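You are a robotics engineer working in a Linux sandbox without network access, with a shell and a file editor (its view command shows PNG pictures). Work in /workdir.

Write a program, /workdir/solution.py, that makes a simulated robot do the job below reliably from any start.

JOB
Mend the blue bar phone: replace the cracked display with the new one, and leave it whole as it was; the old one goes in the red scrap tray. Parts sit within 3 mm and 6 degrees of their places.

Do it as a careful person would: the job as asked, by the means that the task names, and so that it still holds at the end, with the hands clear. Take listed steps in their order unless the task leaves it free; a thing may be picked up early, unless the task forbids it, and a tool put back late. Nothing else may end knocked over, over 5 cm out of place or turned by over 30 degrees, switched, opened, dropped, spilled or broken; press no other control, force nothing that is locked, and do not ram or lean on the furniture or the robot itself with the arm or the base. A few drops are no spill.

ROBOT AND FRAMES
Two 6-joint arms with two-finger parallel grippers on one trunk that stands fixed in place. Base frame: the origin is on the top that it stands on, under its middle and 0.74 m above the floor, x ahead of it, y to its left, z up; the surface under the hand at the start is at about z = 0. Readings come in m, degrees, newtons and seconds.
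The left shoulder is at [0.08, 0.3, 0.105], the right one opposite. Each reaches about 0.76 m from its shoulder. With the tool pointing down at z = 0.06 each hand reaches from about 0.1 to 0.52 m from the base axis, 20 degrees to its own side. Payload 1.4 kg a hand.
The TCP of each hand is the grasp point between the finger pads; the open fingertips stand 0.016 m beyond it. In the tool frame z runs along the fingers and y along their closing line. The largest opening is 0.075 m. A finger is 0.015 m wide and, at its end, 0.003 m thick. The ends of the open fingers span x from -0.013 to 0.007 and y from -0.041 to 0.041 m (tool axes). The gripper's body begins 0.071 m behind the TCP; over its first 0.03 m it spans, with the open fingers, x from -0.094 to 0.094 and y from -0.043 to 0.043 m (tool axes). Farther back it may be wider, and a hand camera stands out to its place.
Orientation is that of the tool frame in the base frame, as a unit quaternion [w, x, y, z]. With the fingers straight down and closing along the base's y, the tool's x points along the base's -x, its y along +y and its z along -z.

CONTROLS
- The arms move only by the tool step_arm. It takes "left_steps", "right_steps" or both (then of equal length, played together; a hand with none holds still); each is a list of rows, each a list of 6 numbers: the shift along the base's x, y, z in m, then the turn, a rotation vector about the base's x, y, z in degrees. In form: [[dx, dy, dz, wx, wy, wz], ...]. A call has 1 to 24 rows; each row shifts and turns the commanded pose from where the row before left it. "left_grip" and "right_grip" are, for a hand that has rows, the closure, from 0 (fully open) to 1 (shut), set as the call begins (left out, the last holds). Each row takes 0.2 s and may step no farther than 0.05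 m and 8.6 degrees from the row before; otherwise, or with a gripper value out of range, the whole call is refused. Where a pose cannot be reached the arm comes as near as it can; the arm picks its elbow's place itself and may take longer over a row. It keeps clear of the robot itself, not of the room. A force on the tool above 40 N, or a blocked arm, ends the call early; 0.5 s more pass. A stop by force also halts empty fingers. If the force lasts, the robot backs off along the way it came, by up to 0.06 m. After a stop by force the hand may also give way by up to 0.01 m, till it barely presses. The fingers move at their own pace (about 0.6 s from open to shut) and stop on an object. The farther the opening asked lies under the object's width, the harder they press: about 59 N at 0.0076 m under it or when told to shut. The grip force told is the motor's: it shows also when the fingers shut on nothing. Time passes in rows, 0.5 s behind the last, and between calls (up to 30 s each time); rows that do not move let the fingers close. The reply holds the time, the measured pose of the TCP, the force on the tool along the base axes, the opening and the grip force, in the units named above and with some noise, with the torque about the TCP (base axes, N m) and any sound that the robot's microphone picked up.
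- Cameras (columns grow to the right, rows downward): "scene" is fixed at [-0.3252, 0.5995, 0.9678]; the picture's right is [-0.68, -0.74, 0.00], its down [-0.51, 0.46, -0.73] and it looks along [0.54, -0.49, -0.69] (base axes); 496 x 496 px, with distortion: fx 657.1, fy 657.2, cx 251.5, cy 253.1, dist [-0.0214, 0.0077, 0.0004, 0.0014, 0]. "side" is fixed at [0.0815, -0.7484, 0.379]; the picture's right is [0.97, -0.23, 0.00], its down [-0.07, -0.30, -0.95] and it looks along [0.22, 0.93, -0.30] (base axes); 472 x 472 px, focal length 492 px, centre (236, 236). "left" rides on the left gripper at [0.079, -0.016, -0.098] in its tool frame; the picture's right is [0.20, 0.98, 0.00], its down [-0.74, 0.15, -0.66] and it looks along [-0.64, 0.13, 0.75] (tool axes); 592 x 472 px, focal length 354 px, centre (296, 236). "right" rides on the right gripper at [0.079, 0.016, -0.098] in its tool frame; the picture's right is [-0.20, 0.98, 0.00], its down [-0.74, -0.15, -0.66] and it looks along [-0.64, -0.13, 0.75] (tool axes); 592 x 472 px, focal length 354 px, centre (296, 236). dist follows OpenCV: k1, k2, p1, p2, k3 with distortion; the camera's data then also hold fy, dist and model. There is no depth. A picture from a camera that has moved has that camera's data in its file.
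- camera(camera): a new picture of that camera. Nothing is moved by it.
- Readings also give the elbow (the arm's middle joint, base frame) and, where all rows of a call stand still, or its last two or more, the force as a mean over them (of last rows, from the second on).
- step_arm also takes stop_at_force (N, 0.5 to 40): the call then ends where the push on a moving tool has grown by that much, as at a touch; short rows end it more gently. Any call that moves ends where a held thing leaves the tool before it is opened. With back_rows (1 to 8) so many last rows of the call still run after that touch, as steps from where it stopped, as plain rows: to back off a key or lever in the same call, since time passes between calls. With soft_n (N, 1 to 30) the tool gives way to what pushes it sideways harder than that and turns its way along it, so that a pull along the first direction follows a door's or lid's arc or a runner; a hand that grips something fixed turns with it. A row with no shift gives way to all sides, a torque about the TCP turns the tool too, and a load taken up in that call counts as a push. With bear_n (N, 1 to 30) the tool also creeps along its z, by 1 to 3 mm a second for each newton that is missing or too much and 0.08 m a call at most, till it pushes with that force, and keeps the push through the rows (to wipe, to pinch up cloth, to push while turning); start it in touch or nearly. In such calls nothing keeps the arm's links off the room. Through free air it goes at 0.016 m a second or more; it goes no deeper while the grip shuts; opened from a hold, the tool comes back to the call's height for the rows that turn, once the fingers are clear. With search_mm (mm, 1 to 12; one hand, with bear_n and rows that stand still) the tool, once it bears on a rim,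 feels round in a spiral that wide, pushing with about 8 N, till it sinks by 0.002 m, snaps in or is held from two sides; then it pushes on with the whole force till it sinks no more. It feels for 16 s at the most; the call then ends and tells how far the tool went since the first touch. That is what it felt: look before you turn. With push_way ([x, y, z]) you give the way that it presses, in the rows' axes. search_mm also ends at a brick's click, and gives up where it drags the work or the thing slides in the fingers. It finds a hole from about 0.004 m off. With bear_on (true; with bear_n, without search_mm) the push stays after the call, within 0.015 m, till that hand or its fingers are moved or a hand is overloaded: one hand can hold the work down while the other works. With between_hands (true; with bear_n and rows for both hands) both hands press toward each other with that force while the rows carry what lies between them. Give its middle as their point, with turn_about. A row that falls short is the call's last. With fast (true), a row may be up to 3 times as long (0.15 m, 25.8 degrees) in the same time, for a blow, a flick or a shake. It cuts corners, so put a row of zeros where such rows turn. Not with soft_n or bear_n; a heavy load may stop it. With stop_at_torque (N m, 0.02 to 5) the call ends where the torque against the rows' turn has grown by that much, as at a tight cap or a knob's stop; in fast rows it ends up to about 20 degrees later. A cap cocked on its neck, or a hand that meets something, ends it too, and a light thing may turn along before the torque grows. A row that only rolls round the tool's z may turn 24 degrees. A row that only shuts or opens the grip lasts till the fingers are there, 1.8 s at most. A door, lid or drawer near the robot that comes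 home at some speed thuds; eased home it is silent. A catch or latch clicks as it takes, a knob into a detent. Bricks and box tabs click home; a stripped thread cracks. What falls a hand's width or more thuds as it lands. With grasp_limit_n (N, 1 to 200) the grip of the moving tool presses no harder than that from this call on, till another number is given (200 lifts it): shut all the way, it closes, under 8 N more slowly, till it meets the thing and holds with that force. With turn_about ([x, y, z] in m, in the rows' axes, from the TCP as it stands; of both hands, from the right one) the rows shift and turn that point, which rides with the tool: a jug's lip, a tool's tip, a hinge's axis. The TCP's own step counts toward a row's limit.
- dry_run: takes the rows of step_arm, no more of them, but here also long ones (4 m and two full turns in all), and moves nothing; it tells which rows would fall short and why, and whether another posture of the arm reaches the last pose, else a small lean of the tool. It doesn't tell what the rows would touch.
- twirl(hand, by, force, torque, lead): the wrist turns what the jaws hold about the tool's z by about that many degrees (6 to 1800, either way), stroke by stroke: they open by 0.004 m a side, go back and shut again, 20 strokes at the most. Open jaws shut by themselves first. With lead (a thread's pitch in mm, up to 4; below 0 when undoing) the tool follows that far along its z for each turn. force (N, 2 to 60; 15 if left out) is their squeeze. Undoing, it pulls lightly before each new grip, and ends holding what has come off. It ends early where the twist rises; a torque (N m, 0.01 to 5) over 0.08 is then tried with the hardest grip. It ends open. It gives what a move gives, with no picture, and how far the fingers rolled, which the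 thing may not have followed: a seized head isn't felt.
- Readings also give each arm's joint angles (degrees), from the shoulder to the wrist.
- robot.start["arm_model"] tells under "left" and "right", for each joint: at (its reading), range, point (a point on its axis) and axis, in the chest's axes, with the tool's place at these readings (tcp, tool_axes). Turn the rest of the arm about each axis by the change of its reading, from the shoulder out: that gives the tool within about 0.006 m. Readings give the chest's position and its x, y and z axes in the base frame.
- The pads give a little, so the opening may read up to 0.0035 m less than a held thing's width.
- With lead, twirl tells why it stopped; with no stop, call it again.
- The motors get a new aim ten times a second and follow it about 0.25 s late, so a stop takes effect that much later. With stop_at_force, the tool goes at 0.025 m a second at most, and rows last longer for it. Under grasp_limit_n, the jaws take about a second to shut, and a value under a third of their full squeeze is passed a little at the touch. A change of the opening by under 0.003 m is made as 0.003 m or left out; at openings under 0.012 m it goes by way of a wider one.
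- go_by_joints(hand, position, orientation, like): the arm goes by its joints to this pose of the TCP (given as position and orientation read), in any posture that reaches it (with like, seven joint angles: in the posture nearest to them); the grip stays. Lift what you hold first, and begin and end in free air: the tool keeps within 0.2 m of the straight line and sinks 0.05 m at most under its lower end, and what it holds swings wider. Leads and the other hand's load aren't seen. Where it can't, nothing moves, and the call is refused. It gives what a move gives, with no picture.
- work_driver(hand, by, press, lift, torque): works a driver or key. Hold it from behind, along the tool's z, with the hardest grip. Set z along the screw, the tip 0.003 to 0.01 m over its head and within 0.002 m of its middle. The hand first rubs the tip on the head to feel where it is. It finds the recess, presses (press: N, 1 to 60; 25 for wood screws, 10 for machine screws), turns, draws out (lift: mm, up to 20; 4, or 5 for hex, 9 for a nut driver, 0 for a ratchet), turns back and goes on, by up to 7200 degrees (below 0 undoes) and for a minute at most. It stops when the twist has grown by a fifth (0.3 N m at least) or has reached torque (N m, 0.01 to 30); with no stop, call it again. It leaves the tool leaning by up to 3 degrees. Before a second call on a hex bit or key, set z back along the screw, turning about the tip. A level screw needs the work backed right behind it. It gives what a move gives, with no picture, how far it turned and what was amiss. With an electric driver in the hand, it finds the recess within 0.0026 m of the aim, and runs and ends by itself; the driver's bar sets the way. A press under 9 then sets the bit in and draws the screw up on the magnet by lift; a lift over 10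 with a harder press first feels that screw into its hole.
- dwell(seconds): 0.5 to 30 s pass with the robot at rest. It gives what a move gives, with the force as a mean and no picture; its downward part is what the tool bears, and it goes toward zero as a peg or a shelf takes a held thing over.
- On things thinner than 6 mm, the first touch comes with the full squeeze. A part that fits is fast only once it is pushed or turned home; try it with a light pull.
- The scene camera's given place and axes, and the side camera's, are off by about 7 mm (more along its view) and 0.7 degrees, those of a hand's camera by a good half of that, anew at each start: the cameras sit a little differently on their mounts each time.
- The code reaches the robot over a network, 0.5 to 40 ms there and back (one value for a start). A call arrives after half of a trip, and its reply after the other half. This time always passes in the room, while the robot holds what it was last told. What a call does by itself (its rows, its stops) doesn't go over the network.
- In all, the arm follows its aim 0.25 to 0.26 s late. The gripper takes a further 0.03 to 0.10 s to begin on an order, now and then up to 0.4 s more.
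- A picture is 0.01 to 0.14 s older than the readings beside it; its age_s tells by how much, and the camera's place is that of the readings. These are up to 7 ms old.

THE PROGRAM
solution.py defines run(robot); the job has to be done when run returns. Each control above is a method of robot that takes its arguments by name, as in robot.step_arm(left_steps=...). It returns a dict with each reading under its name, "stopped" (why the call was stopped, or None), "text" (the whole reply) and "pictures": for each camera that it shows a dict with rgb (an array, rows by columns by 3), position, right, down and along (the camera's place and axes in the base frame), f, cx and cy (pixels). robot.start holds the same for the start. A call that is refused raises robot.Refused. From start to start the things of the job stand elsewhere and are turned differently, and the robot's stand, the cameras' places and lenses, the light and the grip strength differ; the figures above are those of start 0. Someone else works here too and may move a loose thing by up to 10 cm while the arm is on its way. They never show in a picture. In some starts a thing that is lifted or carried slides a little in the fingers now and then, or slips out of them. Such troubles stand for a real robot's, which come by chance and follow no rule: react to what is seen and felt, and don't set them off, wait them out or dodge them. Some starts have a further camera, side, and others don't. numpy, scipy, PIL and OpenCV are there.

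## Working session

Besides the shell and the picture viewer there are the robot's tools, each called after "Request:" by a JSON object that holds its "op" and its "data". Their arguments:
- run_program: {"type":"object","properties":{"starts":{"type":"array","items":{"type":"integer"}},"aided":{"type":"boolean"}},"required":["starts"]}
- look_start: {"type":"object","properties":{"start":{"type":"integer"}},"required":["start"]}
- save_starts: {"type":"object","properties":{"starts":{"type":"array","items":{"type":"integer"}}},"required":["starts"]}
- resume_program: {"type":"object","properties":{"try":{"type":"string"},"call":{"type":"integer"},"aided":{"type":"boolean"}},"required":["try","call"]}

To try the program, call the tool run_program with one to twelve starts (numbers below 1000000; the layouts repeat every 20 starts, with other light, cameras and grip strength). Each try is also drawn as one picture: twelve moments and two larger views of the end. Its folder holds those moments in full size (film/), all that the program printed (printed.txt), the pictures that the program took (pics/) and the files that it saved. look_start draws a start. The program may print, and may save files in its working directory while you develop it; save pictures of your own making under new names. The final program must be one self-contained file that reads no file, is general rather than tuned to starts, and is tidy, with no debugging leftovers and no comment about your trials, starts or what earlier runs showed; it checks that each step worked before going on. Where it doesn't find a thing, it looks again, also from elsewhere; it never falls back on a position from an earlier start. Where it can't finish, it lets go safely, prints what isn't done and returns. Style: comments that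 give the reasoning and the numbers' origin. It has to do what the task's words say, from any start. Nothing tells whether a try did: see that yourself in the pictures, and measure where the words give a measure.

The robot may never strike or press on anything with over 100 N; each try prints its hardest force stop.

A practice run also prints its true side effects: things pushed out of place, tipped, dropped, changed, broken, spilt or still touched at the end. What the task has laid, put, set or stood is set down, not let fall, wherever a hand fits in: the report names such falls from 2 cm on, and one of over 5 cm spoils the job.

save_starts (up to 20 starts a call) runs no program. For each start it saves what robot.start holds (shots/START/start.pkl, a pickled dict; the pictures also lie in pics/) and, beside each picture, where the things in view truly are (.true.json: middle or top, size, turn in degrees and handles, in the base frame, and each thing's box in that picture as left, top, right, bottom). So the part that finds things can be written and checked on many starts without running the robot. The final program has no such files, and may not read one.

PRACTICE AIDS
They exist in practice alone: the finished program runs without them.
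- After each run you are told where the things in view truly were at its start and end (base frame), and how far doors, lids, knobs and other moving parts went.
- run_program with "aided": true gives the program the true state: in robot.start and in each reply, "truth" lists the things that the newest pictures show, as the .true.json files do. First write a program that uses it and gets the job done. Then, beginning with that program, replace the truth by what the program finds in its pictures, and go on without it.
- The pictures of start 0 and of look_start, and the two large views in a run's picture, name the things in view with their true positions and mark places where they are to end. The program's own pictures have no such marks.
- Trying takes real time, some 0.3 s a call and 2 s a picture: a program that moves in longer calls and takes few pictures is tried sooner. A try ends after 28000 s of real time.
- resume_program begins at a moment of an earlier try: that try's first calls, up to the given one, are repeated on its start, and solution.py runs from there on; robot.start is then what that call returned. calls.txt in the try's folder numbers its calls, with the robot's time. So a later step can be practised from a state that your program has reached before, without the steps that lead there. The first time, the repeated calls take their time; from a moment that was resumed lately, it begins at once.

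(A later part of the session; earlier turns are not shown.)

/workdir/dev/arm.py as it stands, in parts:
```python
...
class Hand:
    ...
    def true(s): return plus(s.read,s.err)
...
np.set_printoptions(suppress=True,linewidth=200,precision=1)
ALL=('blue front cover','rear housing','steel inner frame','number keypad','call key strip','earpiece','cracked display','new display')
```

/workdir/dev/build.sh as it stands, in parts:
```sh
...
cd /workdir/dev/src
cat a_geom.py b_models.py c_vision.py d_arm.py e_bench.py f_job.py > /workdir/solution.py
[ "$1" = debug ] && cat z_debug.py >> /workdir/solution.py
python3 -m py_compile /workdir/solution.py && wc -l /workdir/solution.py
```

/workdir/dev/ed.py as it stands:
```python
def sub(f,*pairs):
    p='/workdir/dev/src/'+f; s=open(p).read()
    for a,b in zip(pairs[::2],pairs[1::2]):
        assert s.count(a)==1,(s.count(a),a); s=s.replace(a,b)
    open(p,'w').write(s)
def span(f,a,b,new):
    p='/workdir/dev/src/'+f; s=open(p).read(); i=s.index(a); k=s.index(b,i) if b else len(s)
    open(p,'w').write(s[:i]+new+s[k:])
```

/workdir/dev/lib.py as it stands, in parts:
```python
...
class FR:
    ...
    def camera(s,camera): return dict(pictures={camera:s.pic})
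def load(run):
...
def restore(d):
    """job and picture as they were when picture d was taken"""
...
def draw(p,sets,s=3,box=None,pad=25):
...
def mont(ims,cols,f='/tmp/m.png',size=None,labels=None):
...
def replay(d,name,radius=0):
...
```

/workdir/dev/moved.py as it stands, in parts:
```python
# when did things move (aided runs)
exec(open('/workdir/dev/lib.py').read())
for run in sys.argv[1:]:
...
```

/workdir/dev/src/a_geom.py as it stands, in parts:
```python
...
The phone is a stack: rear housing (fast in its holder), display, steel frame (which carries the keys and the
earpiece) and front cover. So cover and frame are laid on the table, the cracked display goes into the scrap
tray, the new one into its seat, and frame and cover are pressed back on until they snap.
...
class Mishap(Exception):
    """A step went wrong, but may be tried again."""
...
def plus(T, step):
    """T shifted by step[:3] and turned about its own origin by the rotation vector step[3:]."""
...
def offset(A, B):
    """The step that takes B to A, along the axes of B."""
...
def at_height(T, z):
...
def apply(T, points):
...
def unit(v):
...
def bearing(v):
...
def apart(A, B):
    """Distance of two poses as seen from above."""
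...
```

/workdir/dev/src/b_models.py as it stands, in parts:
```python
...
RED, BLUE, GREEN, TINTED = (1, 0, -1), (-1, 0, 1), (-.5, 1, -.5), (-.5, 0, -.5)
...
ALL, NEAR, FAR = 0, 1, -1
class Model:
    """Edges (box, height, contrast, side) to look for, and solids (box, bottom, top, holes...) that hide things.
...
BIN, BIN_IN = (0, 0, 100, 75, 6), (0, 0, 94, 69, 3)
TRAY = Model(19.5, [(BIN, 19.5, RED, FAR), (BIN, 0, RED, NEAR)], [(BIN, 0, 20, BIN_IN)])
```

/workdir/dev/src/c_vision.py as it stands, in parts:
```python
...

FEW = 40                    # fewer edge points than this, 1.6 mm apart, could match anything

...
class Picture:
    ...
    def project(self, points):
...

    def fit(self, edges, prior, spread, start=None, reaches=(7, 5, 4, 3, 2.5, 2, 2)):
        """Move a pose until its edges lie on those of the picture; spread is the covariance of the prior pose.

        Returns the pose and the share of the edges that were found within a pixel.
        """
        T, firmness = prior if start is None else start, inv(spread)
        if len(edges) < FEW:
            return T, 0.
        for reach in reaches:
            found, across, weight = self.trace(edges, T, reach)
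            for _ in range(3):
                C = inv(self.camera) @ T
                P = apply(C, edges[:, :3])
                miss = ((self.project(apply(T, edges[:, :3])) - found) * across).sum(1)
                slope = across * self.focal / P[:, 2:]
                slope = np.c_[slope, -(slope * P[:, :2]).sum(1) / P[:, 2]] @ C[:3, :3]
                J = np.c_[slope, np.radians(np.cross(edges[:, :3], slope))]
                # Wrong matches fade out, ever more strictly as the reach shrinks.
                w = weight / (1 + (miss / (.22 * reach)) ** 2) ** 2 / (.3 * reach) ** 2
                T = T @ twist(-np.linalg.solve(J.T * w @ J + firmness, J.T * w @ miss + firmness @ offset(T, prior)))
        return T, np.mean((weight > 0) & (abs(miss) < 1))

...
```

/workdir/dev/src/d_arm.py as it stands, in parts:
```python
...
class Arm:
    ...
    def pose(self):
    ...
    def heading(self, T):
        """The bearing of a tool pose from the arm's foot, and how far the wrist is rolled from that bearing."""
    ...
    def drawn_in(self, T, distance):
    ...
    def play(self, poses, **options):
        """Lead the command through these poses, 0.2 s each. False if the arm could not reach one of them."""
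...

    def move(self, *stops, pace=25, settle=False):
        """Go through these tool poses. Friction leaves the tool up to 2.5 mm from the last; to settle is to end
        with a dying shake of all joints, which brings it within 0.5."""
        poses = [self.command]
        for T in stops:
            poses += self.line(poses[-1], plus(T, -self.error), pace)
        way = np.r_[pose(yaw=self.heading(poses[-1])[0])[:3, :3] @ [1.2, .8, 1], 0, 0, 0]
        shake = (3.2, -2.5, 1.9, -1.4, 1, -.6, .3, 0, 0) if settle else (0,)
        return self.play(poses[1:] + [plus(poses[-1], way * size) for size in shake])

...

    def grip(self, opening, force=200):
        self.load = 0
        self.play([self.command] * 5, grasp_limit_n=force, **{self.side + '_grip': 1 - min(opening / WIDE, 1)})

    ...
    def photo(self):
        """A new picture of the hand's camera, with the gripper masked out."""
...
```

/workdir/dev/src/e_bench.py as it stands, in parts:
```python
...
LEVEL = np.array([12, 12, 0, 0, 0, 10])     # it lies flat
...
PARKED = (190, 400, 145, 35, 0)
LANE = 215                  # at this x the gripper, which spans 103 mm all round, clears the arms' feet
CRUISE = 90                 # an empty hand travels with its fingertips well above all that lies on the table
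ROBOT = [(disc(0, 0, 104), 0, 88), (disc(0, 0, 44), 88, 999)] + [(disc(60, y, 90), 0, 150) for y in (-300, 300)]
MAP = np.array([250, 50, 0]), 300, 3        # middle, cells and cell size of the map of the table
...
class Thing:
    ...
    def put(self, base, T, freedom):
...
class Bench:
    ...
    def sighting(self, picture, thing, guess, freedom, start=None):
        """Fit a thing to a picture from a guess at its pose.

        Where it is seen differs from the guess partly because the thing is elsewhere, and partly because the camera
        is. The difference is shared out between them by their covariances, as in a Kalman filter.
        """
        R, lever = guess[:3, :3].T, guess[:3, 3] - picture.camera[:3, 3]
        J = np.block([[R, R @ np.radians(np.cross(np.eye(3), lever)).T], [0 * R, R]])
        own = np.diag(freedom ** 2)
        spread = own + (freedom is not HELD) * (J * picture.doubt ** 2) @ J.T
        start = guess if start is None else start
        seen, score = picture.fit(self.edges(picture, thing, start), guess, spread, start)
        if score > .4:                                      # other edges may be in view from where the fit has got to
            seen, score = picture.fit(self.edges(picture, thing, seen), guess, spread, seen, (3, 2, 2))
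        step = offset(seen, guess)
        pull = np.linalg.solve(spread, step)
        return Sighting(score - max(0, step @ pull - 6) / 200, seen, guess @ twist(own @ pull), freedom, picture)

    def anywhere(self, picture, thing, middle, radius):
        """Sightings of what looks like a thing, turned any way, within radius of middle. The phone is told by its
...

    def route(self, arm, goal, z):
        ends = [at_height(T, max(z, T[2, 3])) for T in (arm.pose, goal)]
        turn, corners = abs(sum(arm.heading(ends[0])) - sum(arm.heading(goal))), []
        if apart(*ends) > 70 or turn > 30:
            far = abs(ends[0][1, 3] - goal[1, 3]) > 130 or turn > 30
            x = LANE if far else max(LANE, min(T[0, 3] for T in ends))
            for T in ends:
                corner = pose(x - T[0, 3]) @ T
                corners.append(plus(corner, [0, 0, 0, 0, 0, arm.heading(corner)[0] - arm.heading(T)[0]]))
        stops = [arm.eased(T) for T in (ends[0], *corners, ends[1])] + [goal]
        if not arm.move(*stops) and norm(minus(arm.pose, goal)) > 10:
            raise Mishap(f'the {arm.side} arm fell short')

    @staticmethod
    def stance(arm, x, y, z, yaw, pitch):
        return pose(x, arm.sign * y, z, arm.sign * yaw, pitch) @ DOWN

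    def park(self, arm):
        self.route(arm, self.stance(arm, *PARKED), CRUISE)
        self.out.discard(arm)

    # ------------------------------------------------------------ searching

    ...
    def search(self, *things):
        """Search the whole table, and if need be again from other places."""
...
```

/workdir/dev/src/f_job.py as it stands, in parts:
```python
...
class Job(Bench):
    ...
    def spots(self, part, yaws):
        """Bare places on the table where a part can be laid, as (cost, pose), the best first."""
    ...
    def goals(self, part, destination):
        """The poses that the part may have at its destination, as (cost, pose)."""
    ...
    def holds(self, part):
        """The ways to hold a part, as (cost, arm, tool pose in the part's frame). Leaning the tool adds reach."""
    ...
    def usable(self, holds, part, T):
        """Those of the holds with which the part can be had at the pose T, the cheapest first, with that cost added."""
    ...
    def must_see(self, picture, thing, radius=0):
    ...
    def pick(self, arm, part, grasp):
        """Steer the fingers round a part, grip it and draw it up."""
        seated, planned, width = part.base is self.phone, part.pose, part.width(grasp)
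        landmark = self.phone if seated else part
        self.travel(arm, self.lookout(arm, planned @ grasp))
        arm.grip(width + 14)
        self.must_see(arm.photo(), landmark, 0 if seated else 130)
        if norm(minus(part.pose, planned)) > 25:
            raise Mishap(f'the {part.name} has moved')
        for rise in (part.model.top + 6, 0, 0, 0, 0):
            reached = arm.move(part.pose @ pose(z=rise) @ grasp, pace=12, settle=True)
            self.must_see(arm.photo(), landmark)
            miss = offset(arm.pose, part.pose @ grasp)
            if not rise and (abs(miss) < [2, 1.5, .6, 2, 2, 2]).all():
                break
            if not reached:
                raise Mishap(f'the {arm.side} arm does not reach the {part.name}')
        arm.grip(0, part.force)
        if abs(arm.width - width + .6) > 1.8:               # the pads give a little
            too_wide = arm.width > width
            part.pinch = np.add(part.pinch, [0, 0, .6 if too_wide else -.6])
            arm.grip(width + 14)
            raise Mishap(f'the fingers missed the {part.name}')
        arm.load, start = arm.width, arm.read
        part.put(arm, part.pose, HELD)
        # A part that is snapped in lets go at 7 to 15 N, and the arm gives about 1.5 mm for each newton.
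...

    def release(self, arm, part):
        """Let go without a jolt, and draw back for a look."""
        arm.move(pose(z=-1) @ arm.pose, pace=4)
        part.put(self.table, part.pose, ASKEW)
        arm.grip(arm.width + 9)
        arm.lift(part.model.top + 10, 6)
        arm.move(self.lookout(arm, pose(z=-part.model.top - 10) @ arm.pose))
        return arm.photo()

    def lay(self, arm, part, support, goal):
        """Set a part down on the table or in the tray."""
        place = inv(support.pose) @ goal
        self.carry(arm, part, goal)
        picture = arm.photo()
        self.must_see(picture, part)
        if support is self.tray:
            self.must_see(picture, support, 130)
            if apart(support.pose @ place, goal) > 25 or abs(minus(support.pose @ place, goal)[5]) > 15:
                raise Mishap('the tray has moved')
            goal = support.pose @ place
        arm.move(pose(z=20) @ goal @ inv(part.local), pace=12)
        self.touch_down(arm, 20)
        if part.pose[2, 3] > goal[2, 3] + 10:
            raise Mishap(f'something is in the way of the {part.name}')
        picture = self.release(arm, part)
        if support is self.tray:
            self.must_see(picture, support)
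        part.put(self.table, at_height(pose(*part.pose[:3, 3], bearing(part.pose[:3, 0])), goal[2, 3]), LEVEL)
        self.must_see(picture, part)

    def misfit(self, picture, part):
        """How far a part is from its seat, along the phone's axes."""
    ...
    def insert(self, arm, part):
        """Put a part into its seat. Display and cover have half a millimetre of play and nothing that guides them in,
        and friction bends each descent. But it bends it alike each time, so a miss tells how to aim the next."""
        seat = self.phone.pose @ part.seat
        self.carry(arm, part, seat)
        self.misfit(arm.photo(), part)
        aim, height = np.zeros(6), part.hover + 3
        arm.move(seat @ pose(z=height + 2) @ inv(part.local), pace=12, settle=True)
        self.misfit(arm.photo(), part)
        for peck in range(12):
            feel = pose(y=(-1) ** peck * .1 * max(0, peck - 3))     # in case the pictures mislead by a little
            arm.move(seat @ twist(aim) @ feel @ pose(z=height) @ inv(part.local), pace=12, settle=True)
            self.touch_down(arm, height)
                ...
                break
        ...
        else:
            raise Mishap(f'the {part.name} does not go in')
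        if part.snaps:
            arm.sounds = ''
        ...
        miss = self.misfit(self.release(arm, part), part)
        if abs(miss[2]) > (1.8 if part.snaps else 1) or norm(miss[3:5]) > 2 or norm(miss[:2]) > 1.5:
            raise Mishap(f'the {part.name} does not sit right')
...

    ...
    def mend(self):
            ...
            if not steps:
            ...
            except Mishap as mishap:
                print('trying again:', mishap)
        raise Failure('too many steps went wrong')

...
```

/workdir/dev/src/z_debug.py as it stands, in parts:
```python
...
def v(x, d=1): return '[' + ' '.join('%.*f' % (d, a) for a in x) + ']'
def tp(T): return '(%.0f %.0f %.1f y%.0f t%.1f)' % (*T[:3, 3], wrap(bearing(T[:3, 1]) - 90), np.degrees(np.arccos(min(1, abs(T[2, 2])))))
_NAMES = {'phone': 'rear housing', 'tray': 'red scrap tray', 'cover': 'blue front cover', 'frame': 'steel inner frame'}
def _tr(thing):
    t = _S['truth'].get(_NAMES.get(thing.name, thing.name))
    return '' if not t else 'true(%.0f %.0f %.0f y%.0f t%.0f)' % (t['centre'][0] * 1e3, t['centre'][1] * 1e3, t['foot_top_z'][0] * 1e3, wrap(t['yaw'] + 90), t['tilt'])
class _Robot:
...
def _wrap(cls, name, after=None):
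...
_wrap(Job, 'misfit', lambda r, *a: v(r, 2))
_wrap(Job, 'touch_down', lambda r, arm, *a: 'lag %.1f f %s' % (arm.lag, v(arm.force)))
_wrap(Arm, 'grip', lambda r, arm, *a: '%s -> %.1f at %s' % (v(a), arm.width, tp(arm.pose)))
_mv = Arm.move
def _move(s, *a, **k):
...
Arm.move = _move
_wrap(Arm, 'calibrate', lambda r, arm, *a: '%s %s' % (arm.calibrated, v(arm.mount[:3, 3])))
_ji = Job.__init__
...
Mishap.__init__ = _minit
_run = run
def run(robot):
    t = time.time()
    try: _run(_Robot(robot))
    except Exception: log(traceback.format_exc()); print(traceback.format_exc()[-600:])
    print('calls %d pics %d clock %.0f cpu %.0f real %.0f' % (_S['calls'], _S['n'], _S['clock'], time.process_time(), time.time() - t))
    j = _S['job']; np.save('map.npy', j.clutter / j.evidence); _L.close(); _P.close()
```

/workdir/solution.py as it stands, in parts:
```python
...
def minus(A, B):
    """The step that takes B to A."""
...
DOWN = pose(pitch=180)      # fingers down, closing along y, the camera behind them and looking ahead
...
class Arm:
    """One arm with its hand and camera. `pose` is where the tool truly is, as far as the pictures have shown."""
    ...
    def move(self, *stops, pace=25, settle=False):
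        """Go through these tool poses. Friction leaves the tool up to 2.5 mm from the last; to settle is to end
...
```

View /tmp/m.png

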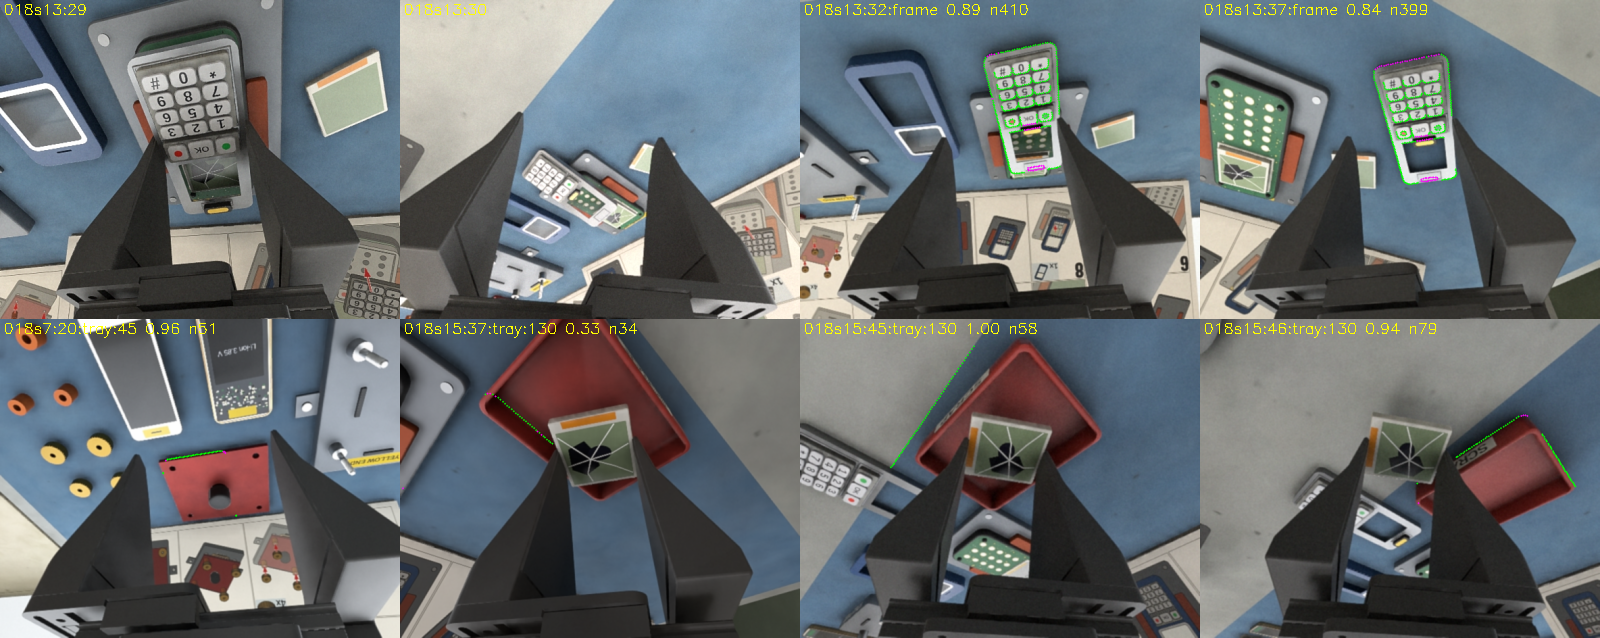

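```bash
cd /workdir/dev; python3 - <<'E'
exec(open('/workdir/dev/lib.py').read())
D=load('018_start13'); ims=[]
for n in(29,34,35,37):
    j,p,t,X,ok,sc=replay(D[n],'frame'); uv=p.project(apply(X,[[x,y,6] for x in(-25,62) for y in(-27,27)])); b=np.r_[uv.min(0)-5,uv.max(0)+5].astype(int).clip(0)
    ims.append(draw(p,[],4,b))
    print(n,{k:(v['centre'],v['size'],v['tilt'],v['foot_top_z']) for k,v in D[n]['truth'].items() if k in('earpiece',)})
print({k:(v['centre'],v['size'],v['foot_top_z']) for k,v in load('018_start17')[20]['truth'].items() if k in('earpiece','call key strip','number keypad','steel inner frame')})
mont(ims,4,size=480)
D=load('018_start1'); j,p,B=restore(D[30]); j.frame.put(j.table,at_height(pose(*j.frame.pose[:3,3],bearing(j.frame.pose[:3,0])),0),LEVEL)
j.clutter=np.load('/workdir/runs/018_start1/map.npy'); j.evidence=j.clutter*0+1
S=j.spots(j.old,range(0,360,30)); print(len(S),[(round(c,1),*T[:2,3].astype(int).tolist()) for c,T in S[:150:6]])
ev=j.holds(j.old); G=j.goals(j.old,j.tray)
print([(round(c,1),a.side) for c,a,g in j.usable(ev,j.old,j.old.pose)])
print([(round(c,1),a.side) for _,T in G[:12] for c,a,g in j.usable(ev,j.old,T)][:10])
E
```

```text
29 {'earpiece': ([0.356, -0.131, 0.036], [0.02, 0.008, 0.004], 0, [0.034, 0.039])}
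34 {'earpiece': ([0.255, -0.129, 0.028], [0.02, 0.008, 0.004], 4, [0.025, 0.03])}
35 {'earpiece': ([0.254, -0.13, 0.039], [0.02, 0.008, 0.004], 4, [0.037, 0.042])}
37 {'earpiece': ([0.239, 0.002, 0.009], [0.02, 0.008, 0.004], 13, [0.006, 0.012])}
{'earpiece': ([0.408, 0.22, 0.025], [0.02, 0.008, 0.004], [0.023, 0.027]), 'call key strip': ([0.35, 0.22, 0.026], [0.042, 0.015, 0.007], [0.023, 0.029]), 'number keypad': ([0.32, 0.22, 0.026], [0.042, 0.038, 0.007], [0.023, 0.029]), 'steel inner frame': ([0.356, 0.22, 0.02], [0.051, 0.118, 0.007], [0.016, 0.024])}
254 [(np.float64(1.5), 367, 77), (np.float64(1.5), 367, 128), (np.float64(1.6), 367, 140), (np.float64(1.7), 238, -40), (np.float64(1.7), 238, -40), (np.float64(2.0), 244, -241), (np.float64(2.1), 241, 86), (np.float64(2.2), 163, -55), (np.float64(2.3), 157, -58), (np.float64(2.4), 163, -214), (np.float64(2.4), 154, -49), (np.float64(2.5), 241, -247), (np.float64(2.5), 157, -217), (np.float64(2.6), 235, -49), (np.float64(2.9), 232, -46), (np.float64(2.9), 262, 323), (np.float64(3.3), 154, -358), (np.float64(3.5), 235, 92), (np.float64(3.5), 166, -376), (np.float64(4.1), 139, 251), (np.float64(4.2), 139, 251), (np.float64(4.5), 232, 458), (np.float64(4.6), 232, 455), (np.float64(4.7), 202, -325), (np.float64(4.8), 148, 359)]
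[(np.float64(0.9), 'right'), (np.float64(1.9), 'right'), (np.float64(1.9), 'right'), (np.float64(4.9), 'right'), (np.float64(6.2), 'left')]
[]
```

View /tmp/m.png

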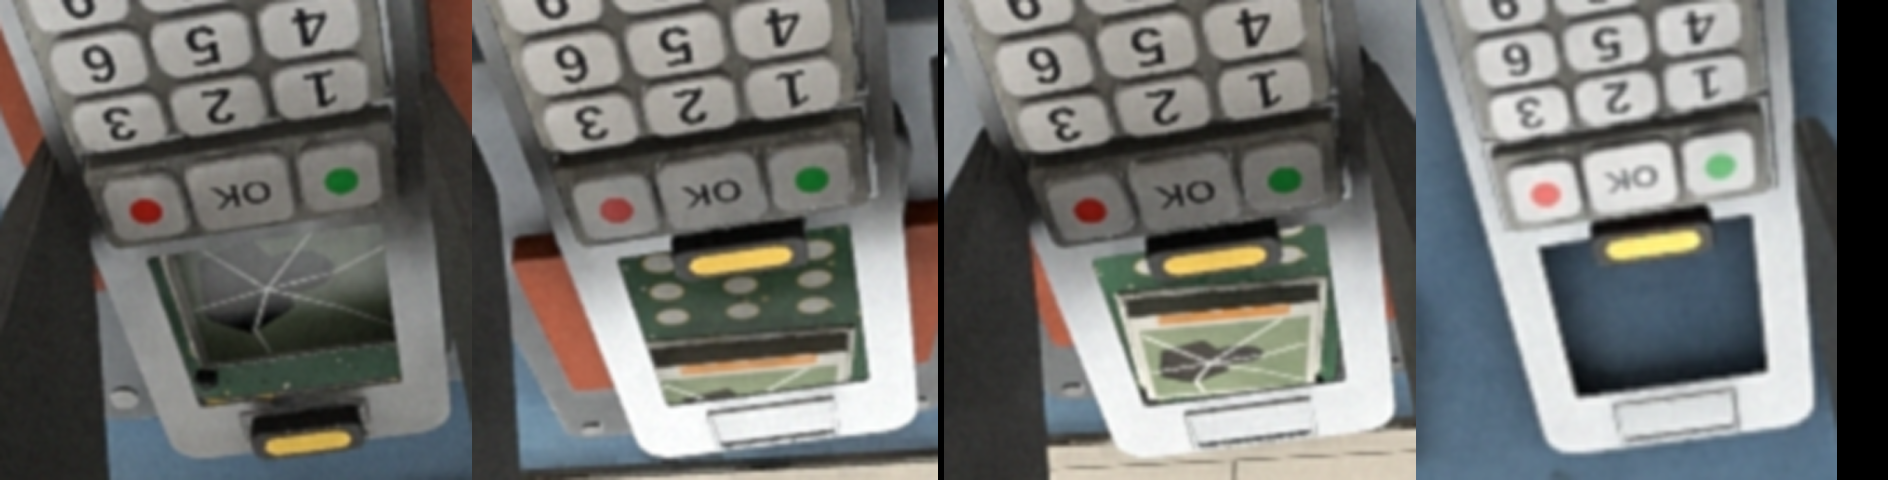

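```bash
cd /workdir/dev; python3 - <<'E'
exec(open('/workdir/dev/lib.py').read())
D=load('018_start1'); j,p,B=restore(D[30]); j.frame.put(j.table,at_height(pose(*j.frame.pose[:3,3],bearing(j.frame.pose[:3,0])),0),LEVEL)
print(j.tray.pose[:3,3],j.tray.lost)
print({t.name:t.pose[:3,3] for t in j.things})
E
grep -n "tray" ../runs/018_start1/log.txt ../runs/018_start13/log.txt| cut -c1-160
cat > x1.py <<'E'

def run(robot):
    import json
    a=Arm(robot,'right'); out=open('dry.txt','w')
    a.move(pose(260,-300,120)@DOWN); first=True
    for z in(20,50,90,140):
        for lean in(0,-10,10,-20,20):
            line=''
            for roll in(0,30,60,90,115):
                stops=[pose(60+r,-300,z,roll,lean)@DOWN for r in range(230,99,-10)]
                c=a.command; rows=[]
                for T in stops: rows.append((minus(T,c)/[1e3,1e3,1e3,1,1,1]).tolist()); c=T
                r=robot.dry_run(right_steps=rows)
                if first: print(list(r),file=out); first=False
                print(z,lean,roll,r['text'].replace('\n',' | '),file=out,flush=True)
E
cat src/{a_geom,b_models,c_vision,d_arm}.py x1.py > ../solution.py
```

```text
[332.1 -66.7   0. ] False
{'phone': array([356.6, -77.2,   0. ]), 'tray': array([332.1, -66.7,   0. ]), 'cracked display': array([380.6, -77.2,  16.3]), 'new display': array([302.1,  90.2,   0. ]), 'frame': array([281.1,  22.1,   0. ]), 'cover': array([ 321.1, -181.1,    0. ])}
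../runs/018_start1/log.txt:16:  40    94 identify   tray
../runs/018_start1/log.txt:17:  40    94 inspect  tray 45.0 2.0
../runs/018_start1/log.txt:19:  42   104    #18 see tray ok 1.00/0.57/6 (332 -67 0.0 y180 t0.0) derr [0.0 -0.0 5.0 0.0 -0.0 -0.0] true(235 214 0 y-32 t0)
../runs/018_start13/log.txt:17:  39    91 identify   tray
../runs/018_start13/log.txt:18:  39    91 inspect  tray 45.0 2.0
../runs/018_start13/log.txt:20:  41   101    #18 see tray NO 0.00/0.00/17 (317 -127 0.0 y-178 t0.0) derr [0.0 0.0 0.0 0.0 0.0 0.0] true(163 239 0 y3 t0)
../runs/018_start13/log.txt:22:  43   107    #19 see tray ok 1.00/0.35/2 (313 -117 0.0 y-179 t0.0) derr [-0.0 -0.0 0.0 -0.0 0.0 -0.0] true(163 239 0 y3 t0)
```

Request:
{"op": "run_program", "data": {"starts": [0], "aided": true}}

```text
start 0: the program ran to its end; ended at 6 s after 101 calls; force stops 0; side effects: none; picture: runs/019_start0/film.png
truly, at the start (base frame, m): new display middle [0.388, 0.01, 0.003], turned 46.0 degrees; call key strip middle [0.35, -0.13, 0.026], turned -90.0 degrees; number keypad middle [0.32, -0.13, 0.026], turned -90.0 degrees; rear housing middle [0.356, -0.13, 0.014], turned -90.0 degrees; steel inner frame middle [0.356, -0.13, 0.02], turned -90.0 degrees; blue front cover middle [0.356, -0.13, 0.023], turned -90.0 degrees; cracked display middle [0.38, -0.13, 0.019], turned -90.0 degrees; scrap tray top [0.218, 0.088, 0.004], turned -115.0 degrees; gold phone body middle [0.296, -0.53, 0.004], turned -90.0 degrees; red scrap tray middle [0.218, 0.088, 0.01], turned -115.0 degrees; red pressure plate middle [0.451, -0.57, 0.017], turned 0.0 degrees; screen press leaflet middle [0.619, -0.545, 0.133], turned -90.0 degrees; bar phone leaflet middle [0.617, 0.025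, 0.133], turned -89.0 degrees; new white screen middle [0.296, -0.62, 0.015], turned -90.0 degrees; screen rest middle [0.296, -0.62, 0.007], turned -90.0 degrees
truly, at the end (base frame, m): new display middle [0.388, 0.01, 0.003], turned 46.0 degrees; earpiece middle [0.408, -0.13, 0.025], turned -90.0 degrees; call key strip middle [0.35, -0.13, 0.026], turned -90.0 degrees; number keypad middle [0.32, -0.13, 0.026], turned -90.0 degrees; rear housing middle [0.356, -0.13, 0.014], turned -90.0 degrees; steel inner frame middle [0.356, -0.13, 0.02], turned -90.0 degrees; blue front cover middle [0.356, -0.13, 0.023], turned -90.0 degrees; cracked display middle [0.38, -0.13, 0.019], turned -90.0 degrees; scrap tray top [0.218, 0.088, 0.004], turned -115.0 degrees; gold phone body middle [0.296, -0.53, 0.004], turned -90.0 degrees; red scrap tray middle [0.218, 0.088, 0.01], turned -115.0 degrees; new white screen middle [0.296, -0.62, 0.015], turned -90.0 degrees; bar phone leaflet middle [0.617, 0.025, 0.133], turned -89.0 degrees; screen rest middle [0.296, -0.62, 0.007], turned -90.0 degrees; red pressure plate middle [0.451, -0.57, 0.017], turned 0.0 degrees; screen press leaflet middle [0.619, -0.545, 0.133], turned -90.0 degrees
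```

```bash
cd /workdir/runs/019_start0; head -3 dry.txt | cut -c1-900; python3 - <<'E'
import re
out={}
for l in open('dry.txt').read().splitlines()[1:]:
    z,lean,roll,t=l.split(' ',3); m=re.search(r'rows? (\d+)',t)
    why='b' if 'body' in t else 'j'
    out.setdefault((z,lean),[]).append('%d%s'%(240-10*int(m.group(1)),why) if m and 'short' in t else 'ok')
for k,v in out.items(): print(k,*v)
E
```

```text
['stopped', 'text', 'right hand would fall short', 'truth', 'pictures']
20 0 0 right hand would fall short: row 8, 9, 10, 11, 12, 13, 14 (row 8: the arm would meet the robot's body; short by 0.004 m and 0.0 degrees; no clear posture reaches the last pose from here; it does with the tool turned by [-21.0, 21.0, 0.0] degrees about the base axes)
20 0 30 right hand would fall short: row 9, 10, 11, 12, 13, 14 (row 9: the arm would meet the robot's body; short by 0.006 m and 0.0 degrees; no clear posture reaches the last pose from here; it does with the tool turned by [8.0, 29.0, 0.0] degrees about the base axes)
('20', '0') 160b 150b 110b 120b 140b
('20', '-10') 180b 160b 120b 120b 140b
('20', '10') 140b 140b 100b 120b 140b
('20', '-20') 190b 170b 120b 120b 220j
('20', '20') 120b 120b ok 110b 140b
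('50', '0') 140b 140b 110b 120b 140b
('50', '-10') 170b 150b 120b 120b 130b
('50', '10') 120b 120b 100b 120b 140b
('50', '-20') 190b 160b 130b 120b 220j
('50', '20') 100b 100b ok 120b 140b
('90', '0') 110b ok 100b 110b 120b
('90', '-10') 130b 120b 110b 110b 120b
('90', '10') ok ok 100b 110b 130b
('90', '-20') 160b 140b 110b 110b 220j
('90', '20') ok ok 100b 110b 130b
('140', '0') ok ok ok 110j 130j
('140', '-10') ok ok ok 120j 160j
('140', '10') 110j 110j 110j 120j 120j
('140', '-20') ok ok ok 140j 230j
('140', '20') 230j 230j 170j 130j 130j
```

```bash
cd /workdir/dev; python3 - <<'E'
from ed import *
sub('b_models.py',"Model(19.5, [(BIN, 19.5, RED, FAR)","Model(20, [(BIN, 20, RED, FAR)")
sub('c_vision.py',"FEW = 40                    # fewer edge points than this, 1.6 mm apart, could match anything","FEW = 20                    # fewer edge points than this could match anything",
"        return T, np.mean((weight > 0) & (abs(miss) < 1))","        return T, np.sum((weight > 0) & (abs(miss) < 1)) / max(len(edges), least)",
"start=None, reaches=(7, 5, 4, 3, 2.5, 2, 2)):","start=None, reaches=(7, 5, 4, 3, 2.5, 2, 2), least=0):",
"share of the edges that were found within a pixel.","share of the edges (or of least, if they are fewer) that were found within a pixel.")
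sub('e_bench.py',"guess, spread, start)\n","guess, spread, start, least=least)\n","(3, 2, 2))","(3, 2, 2), least)",
"        start = guess if start is None else start\n","        start = guess if start is None else start\n        least = min(len(thing.model.points) / 3.5, 150)     # a glimpse of one side proves nothing\n")
span('e_bench.py','    def route(','    @staticmethod','''    def route(self, arm, goal, z):
        def in_lane(T, x):
            x = max(x, arm.foot[0, 3] + np.sqrt(max(0, ELBOW_ROOM ** 2 - (T[1, 3] - arm.foot[1, 3]) ** 2)))
            X = pose(x - T[0, 3]) @ T
            return plus(X, [0, 0, 0, 0, 0, arm.heading(X)[0] - arm.heading(T)[0]])      # with the wrist as it was

        for _ in range(3):
            ends, lane = [at_height(T, max(z, T[2, 3])) for T in (arm.pose, goal)], []
            turn = abs(sum(arm.heading(ends[0])) - sum(arm.heading(goal)))
            if apart(*ends) > 70 or turn > 30:
                far = abs(ends[0][1, 3] - goal[1, 3]) > 130 or turn > 30
                x = LANE if far else max(LANE, min(T[0, 3] for T in ends))
                first, last = (in_lane(T, x) for T in ends)
                lane = [first] + [in_lane(T, x) for T in arm.line(first, last, 50)]
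            if arm.move(*map(arm.eased, (ends[0], *lane, ends[1])), goal) or norm(minus(arm.pose, goal)) < 10:
                return
            # It has come up against a limit or against itself; toward the middle of its reach it is free again.
            arm.move(pose(z=8) @ arm.drawn_in(arm.pose, np.clip(apart(arm.pose, arm.foot) - 280, -25, 25)))
        raise Mishap(f'the {arm.side} arm fell short')

''')
sub('e_bench.py',"LANE = 215                  # at this x the gripper, which spans 103 mm all round, clears the arms' feet\n",
"LANE = 215                  # at this x the gripper, which spans 103 mm all round, is clear of trunk and leaflets\nELBOW_ROOM = 195            # nearer to its own foot, a low hand meets the arm with its camera (by dry_run)\n")
span('d_arm.py','    def move(','    def grip(','''    def move(self, *stops, pace=25):
        """Go through these tool poses. False if one of them is out of reach."""
        poses = [self.command]
        for T in stops:
            poses += self.line(poses[-1], plus(T, -self.error), pace)
        return self.play(poses[1:] + poses[-1:])

    def lift(self, rise, pace):
        """Move the command up or down, wherever the arm itself has got to."""
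        return self.move(pose(z=rise) @ plus(self.command, self.error), pace=pace)

    def nudge(self, T, sink=None):
        """Add to the command what the tool still lacks to be at T; with sink, go down by that whatever T's height."""
        miss = np.clip(minus(T, self.pose), -3, 3)
        if sink:
            miss[2] = -sink
        if not self.play([plus(self.command, miss)]):
            raise Mishap(f'the {self.side} arm is at the end of its reach')

    def settle(self, T, tolerance=.35):
        """Friction leaves the tool up to 2.5 mm from its command; nudges take up that slack without overshooting."""
        for _ in range(8):
            if abs(minus(T, self.pose)).max() > tolerance:
                self.nudge(T)

    def touch_down(self, T, step):
        """Go straight down toward T in steps, until the tool stays behind by more than friction explains."""
        stalls = 0
        while stalls < 2 and self.lag < 12:
            if self.pose[2, 3] < T[2, 3] - 15:
                raise Mishap('nothing was touched')
            height = self.read[2, 3]
            self.nudge(T, step)
            stalls = stalls + 1 if self.lag > 3 and height - self.read[2, 3] < step / 3 else 0

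''')
span('f_job.py','    @staticmethod\n    def touch_down','    def release','')
span('f_job.py','        for rise in (part.model.top + 6','        arm.grip(0, part.force)','''        arm.move(part.pose @ pose(z=part.model.top + 6) @ grasp, pace=12)
        self.must_see(arm.photo(), landmark)
        arm.move(part.pose @ pose(z=1) @ grasp, pace=6)
        for _ in range(3):
            arm.settle(part.pose @ grasp, .45)
            self.must_see(arm.photo(), landmark)
            if (abs(offset(arm.pose, part.pose @ grasp)) < [2, 1.5, .7, 2, 2, 2]).all():
                break
''')
sub('f_job.py','''        arm.move(pose(z=20) @ goal @ inv(part.local), pace=12)
        self.touch_down(arm, 20)
''','''        arm.move(pose(z=7) @ goal @ inv(part.local), pace=6)
        arm.touch_down(goal @ inv(part.local), 2)
''')
span('f_job.py','        aim, height = np.zeros(6)','        else:\n            raise Mishap(f\'the {part.name} does not go in','''        height = part.hover + 4
        arm.move(pose(z=height) @ seat @ inv(part.local), pace=6)
        self.misfit(arm.photo(), part)
        for aside in (0, 0, 0, -.4, .4, 0, -.7, .7, -1, 1):
            tool = seat @ pose(y=aside) @ inv(part.local)
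            arm.settle(pose(z=height) @ tool, .6)
            arm.touch_down(tool, 1.3)
            miss = self.misfit(arm.photo(), part)
            if miss[2] < (3 if part.snaps else 1.9 - abs(miss[:2]).max()) and norm(miss[3:5]) < 2 and norm(miss[:2]) < 1.5:
                break
            arm.move(pose(z=height + 1) @ tool, pace=6)
''')
sub('f_job.py',"(1.8 if part.snaps else 1)","(1.8 if part.snaps else 1.4)","                print('trying again:', mishap)\n","                print('again:', mishap)\n")
sub('z_debug.py',"_wrap(Job, 'touch_down', lambda r, arm, *a: 'lag %.1f f %s' % (arm.lag, v(arm.force)))","_wrap(Arm, 'touch_down', lambda r, arm, T, *a: 'lag %.1f f %s miss %s' % (arm.lag, v(arm.force), v(minus(arm.pose, T))))")
span('z_debug.py','_mv = Arm.move',"_wrap(Arm, 'calibrate'","_wrap(Arm, 'settle', lambda r, arm, T, *a: v(minus(arm.pose, T)))\n")
sub('z_debug.py',"_run = run\n","_run = run\n_print = print; _said = []\ndef print(*a, **k):\n    if 'file' in k or a[0] != 'again:': return _print(*a, **k)\n    m = str(a[1])[:70]\n    if m not in _said: _said.append(m); _print('again:', m)\n")
E
cat > t8.py <<'E'
# identification from the tour pictures: groups and their support
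exec(open('/workdir/dev/lib.py').read())
from multiprocessing import Pool
def f(run):
    D=load(run); P=[]; j,_,B=restore(D[1]); T={}
    for n in range(1,16):
        d=D[n]
        if 'read' in d: d['mount']=next((e['mount'] for e in D.values() if e['n']>15 and e['side']==d['side']),d['mount'])
        P.append(restore(d)[1])
    T=D[16]['truth']; out=run
    for name,tn in(('phone','rear housing'),('new display',)*2,('tray','red scrap tray')):
        t=B[name]; found=[]
        for p in P:
            ahead=p.camera[:3,3]+230*unit(p.camera[:3,2]*[1,1,0]); found+=j.anywhere(p,t,*((ahead,250) if p.arm else (MAP[0],450)))
        found=[s for s in found if s.score>.5]; out+='\n  '+name[:5]; c=np.array(T[tn]['centre'][:2])*1e3
        for k in range(3):
            if not found: break
            G=[[o for o in found if apart(a.true,o.true)<35] for a in found]; g=max(G,key=lambda g:sum((s.score-.5)**2 for s in g)); found=[s for s in found if not any(s is m for m in g)]
            b=max(g,key=lambda s:s.score); true=norm(b.true[:2,3]-c)<50
            out+=' | %s %.2f n%d max%.2f'%('TRUE' if true else str(b.true[:2,3].astype(int)),sum((s.score-.5)**2 for s in g),len(g),b.score)
            if true: t.put(j.table,b.true,LEVEL)
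    return out
with Pool(2) as p:
    for o in p.imap(f,sys.argv[1:]): print(o)
E
OMP_NUM_THREADS=1 OPENBLAS_NUM_THREADS=1 python3 t8.py 018_start{1,2,3,4,5,7,13,15,16,17}; python3 t7.py 018s15:37:tray 018s15:45:tray 018s15:46:tray 017s0:116:tray
```

```text
018_start1
  phone | TRUE 0.52 n6 max0.96 | [411 -82] 0.00 n1 max0.54
  new d | TRUE 1.20 n7 max1.00 | [415 -34] 0.05 n2 max0.71 | [349 -25] 0.03 n1 max0.66
  tray | TRUE 0.26 n2 max0.94 | [358 -52] 0.10 n5 max0.74 | [ 293 -533] 0.02 n2 max0.61
018_start2
  phone | TRUE 0.81 n7 max0.99
  new d | TRUE 0.27 n4 max0.93 | [ 275 -523] 0.01 n1 max0.62 | TRUE 0.00 n1 max0.55
  tray | TRUE 1.05 n5 max0.99 | [ 280 -130] 0.32 n5 max0.87 | [ 233 -590] 0.11 n2 max0.78
018_start3
  phone | TRUE 0.70 n8 max0.92 | TRUE 0.00 n1 max0.51
  new d | TRUE 0.59 n5 max0.99 | [ 320 -104] 0.03 n2 max0.64 | [ 409 -152] 0.02 n1 max0.64
  tray | TRUE 0.33 n3 max0.92 | [350 -86] 0.18 n7 max0.83 | [ 323 -129] 0.01 n1 max0.60
018_start4
  phone | TRUE 0.85 n7 max0.98 | [ 365 -136] 0.00 n1 max0.51
  new d | TRUE 0.49 n5 max0.97 | [380 299] 0.01 n1 max0.61 | [ 277 -532] 0.00 n2 max0.54
  tray | TRUE 0.71 n4 max0.99 | [ 280 -120] 0.25 n2 max0.87 | [ 326 -144] 0.01 n3 max0.59
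018_start5
  phone | TRUE 0.82 n5 max0.99
  new d | TRUE 0.65 n5 max0.97 | [ 320 -184] 0.00 n1 max0.55 | [ 232 -475] 0.00 n1 max0.54
  tray | TRUE 0.74 n5 max0.96 | [ 186 -536] 0.06 n2 max0.70 | [267 -97] 0.03 n3 max0.60
018_start7
  phone | TRUE 0.96 n7 max0.94
  new d | TRUE 0.33 n3 max0.91 | [325  88] 0.00 n1 max0.55
  tray | [ 351 -349] 0.32 n4 max0.92 | [279 108] 0.20 n4 max0.88 | [ 192 -355] 0.07 n3 max0.74
018_start13
  phone | TRUE 0.85 n7 max0.99
  new d | TRUE 0.86 n8 max1.00 | [ 369 -164] 0.00 n1 max0.56 | [ 289 -522] 0.00 n1 max0.51
  tray | TRUE 0.26 n2 max0.92 | [ 281 -119] 0.25 n2 max0.87 | [ 247 -590] 0.11 n2 max0.77
018_start15
  phone | TRUE 0.88 n8 max0.96 | TRUE 0.00 n1 max0.51
  new d | TRUE 0.39 n4 max0.92 | [328 -40] 0.02 n3 max0.62 | [ 338 -460] 0.01 n4 max0.56
  tray | TRUE 1.53 n8 max1.00 | [350 -74] 0.17 n5 max0.76 | [ 290 -533] 0.02 n2 max0.63
018_start16
  phone | TRUE 1.14 n8 max0.92
  new d | TRUE 0.69 n5 max0.99 | [257  -5] 0.04 n2 max0.68 | [217 120] 0.02 n1 max0.62
  tray | TRUE 0.53 n3 max1.00 | [250 -21] 0.01 n2 max0.59 | [181 -36] 0.01 n2 max0.59
018_start17
  phone | TRUE 0.22 n3 max0.89
  new d | TRUE 0.20 n3 max0.90 | [420 248] 0.04 n1 max0.69 | [ 345 -161] 0.01 n2 max0.59
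  tray | TRUE 0.37 n3 max1.00 | [ 436 -199] 0.00 n1 max0.54 | [303 238] 0.00 n1 max0.52
018s15:37:tray 0.74 BAD0.81(7) BAD0.92(3) . BAD0.65(3) BAD0.92(3) . . BAD0.72(7) . . BAD0.71(7) BAD0.89(2) 0.3s
018s15:45:tray 0.89 . . . . . . . . . . . . 0.3s
018s15:46:tray 0.46 no0.36(32) no0.32(57) no0.36(25) no0.47(11) no0.31(60) no0.40(16) no0.45(9) no0.32(58) no0.38(19) no0.34(56) no0.40(9) no0.32(57) 0.2s
017s0:116:tray 1.00 . . . BAD0.87(5) BAD0.97(4) . BAD0.97(7) . . . . no0.55(28) 0.1s
```

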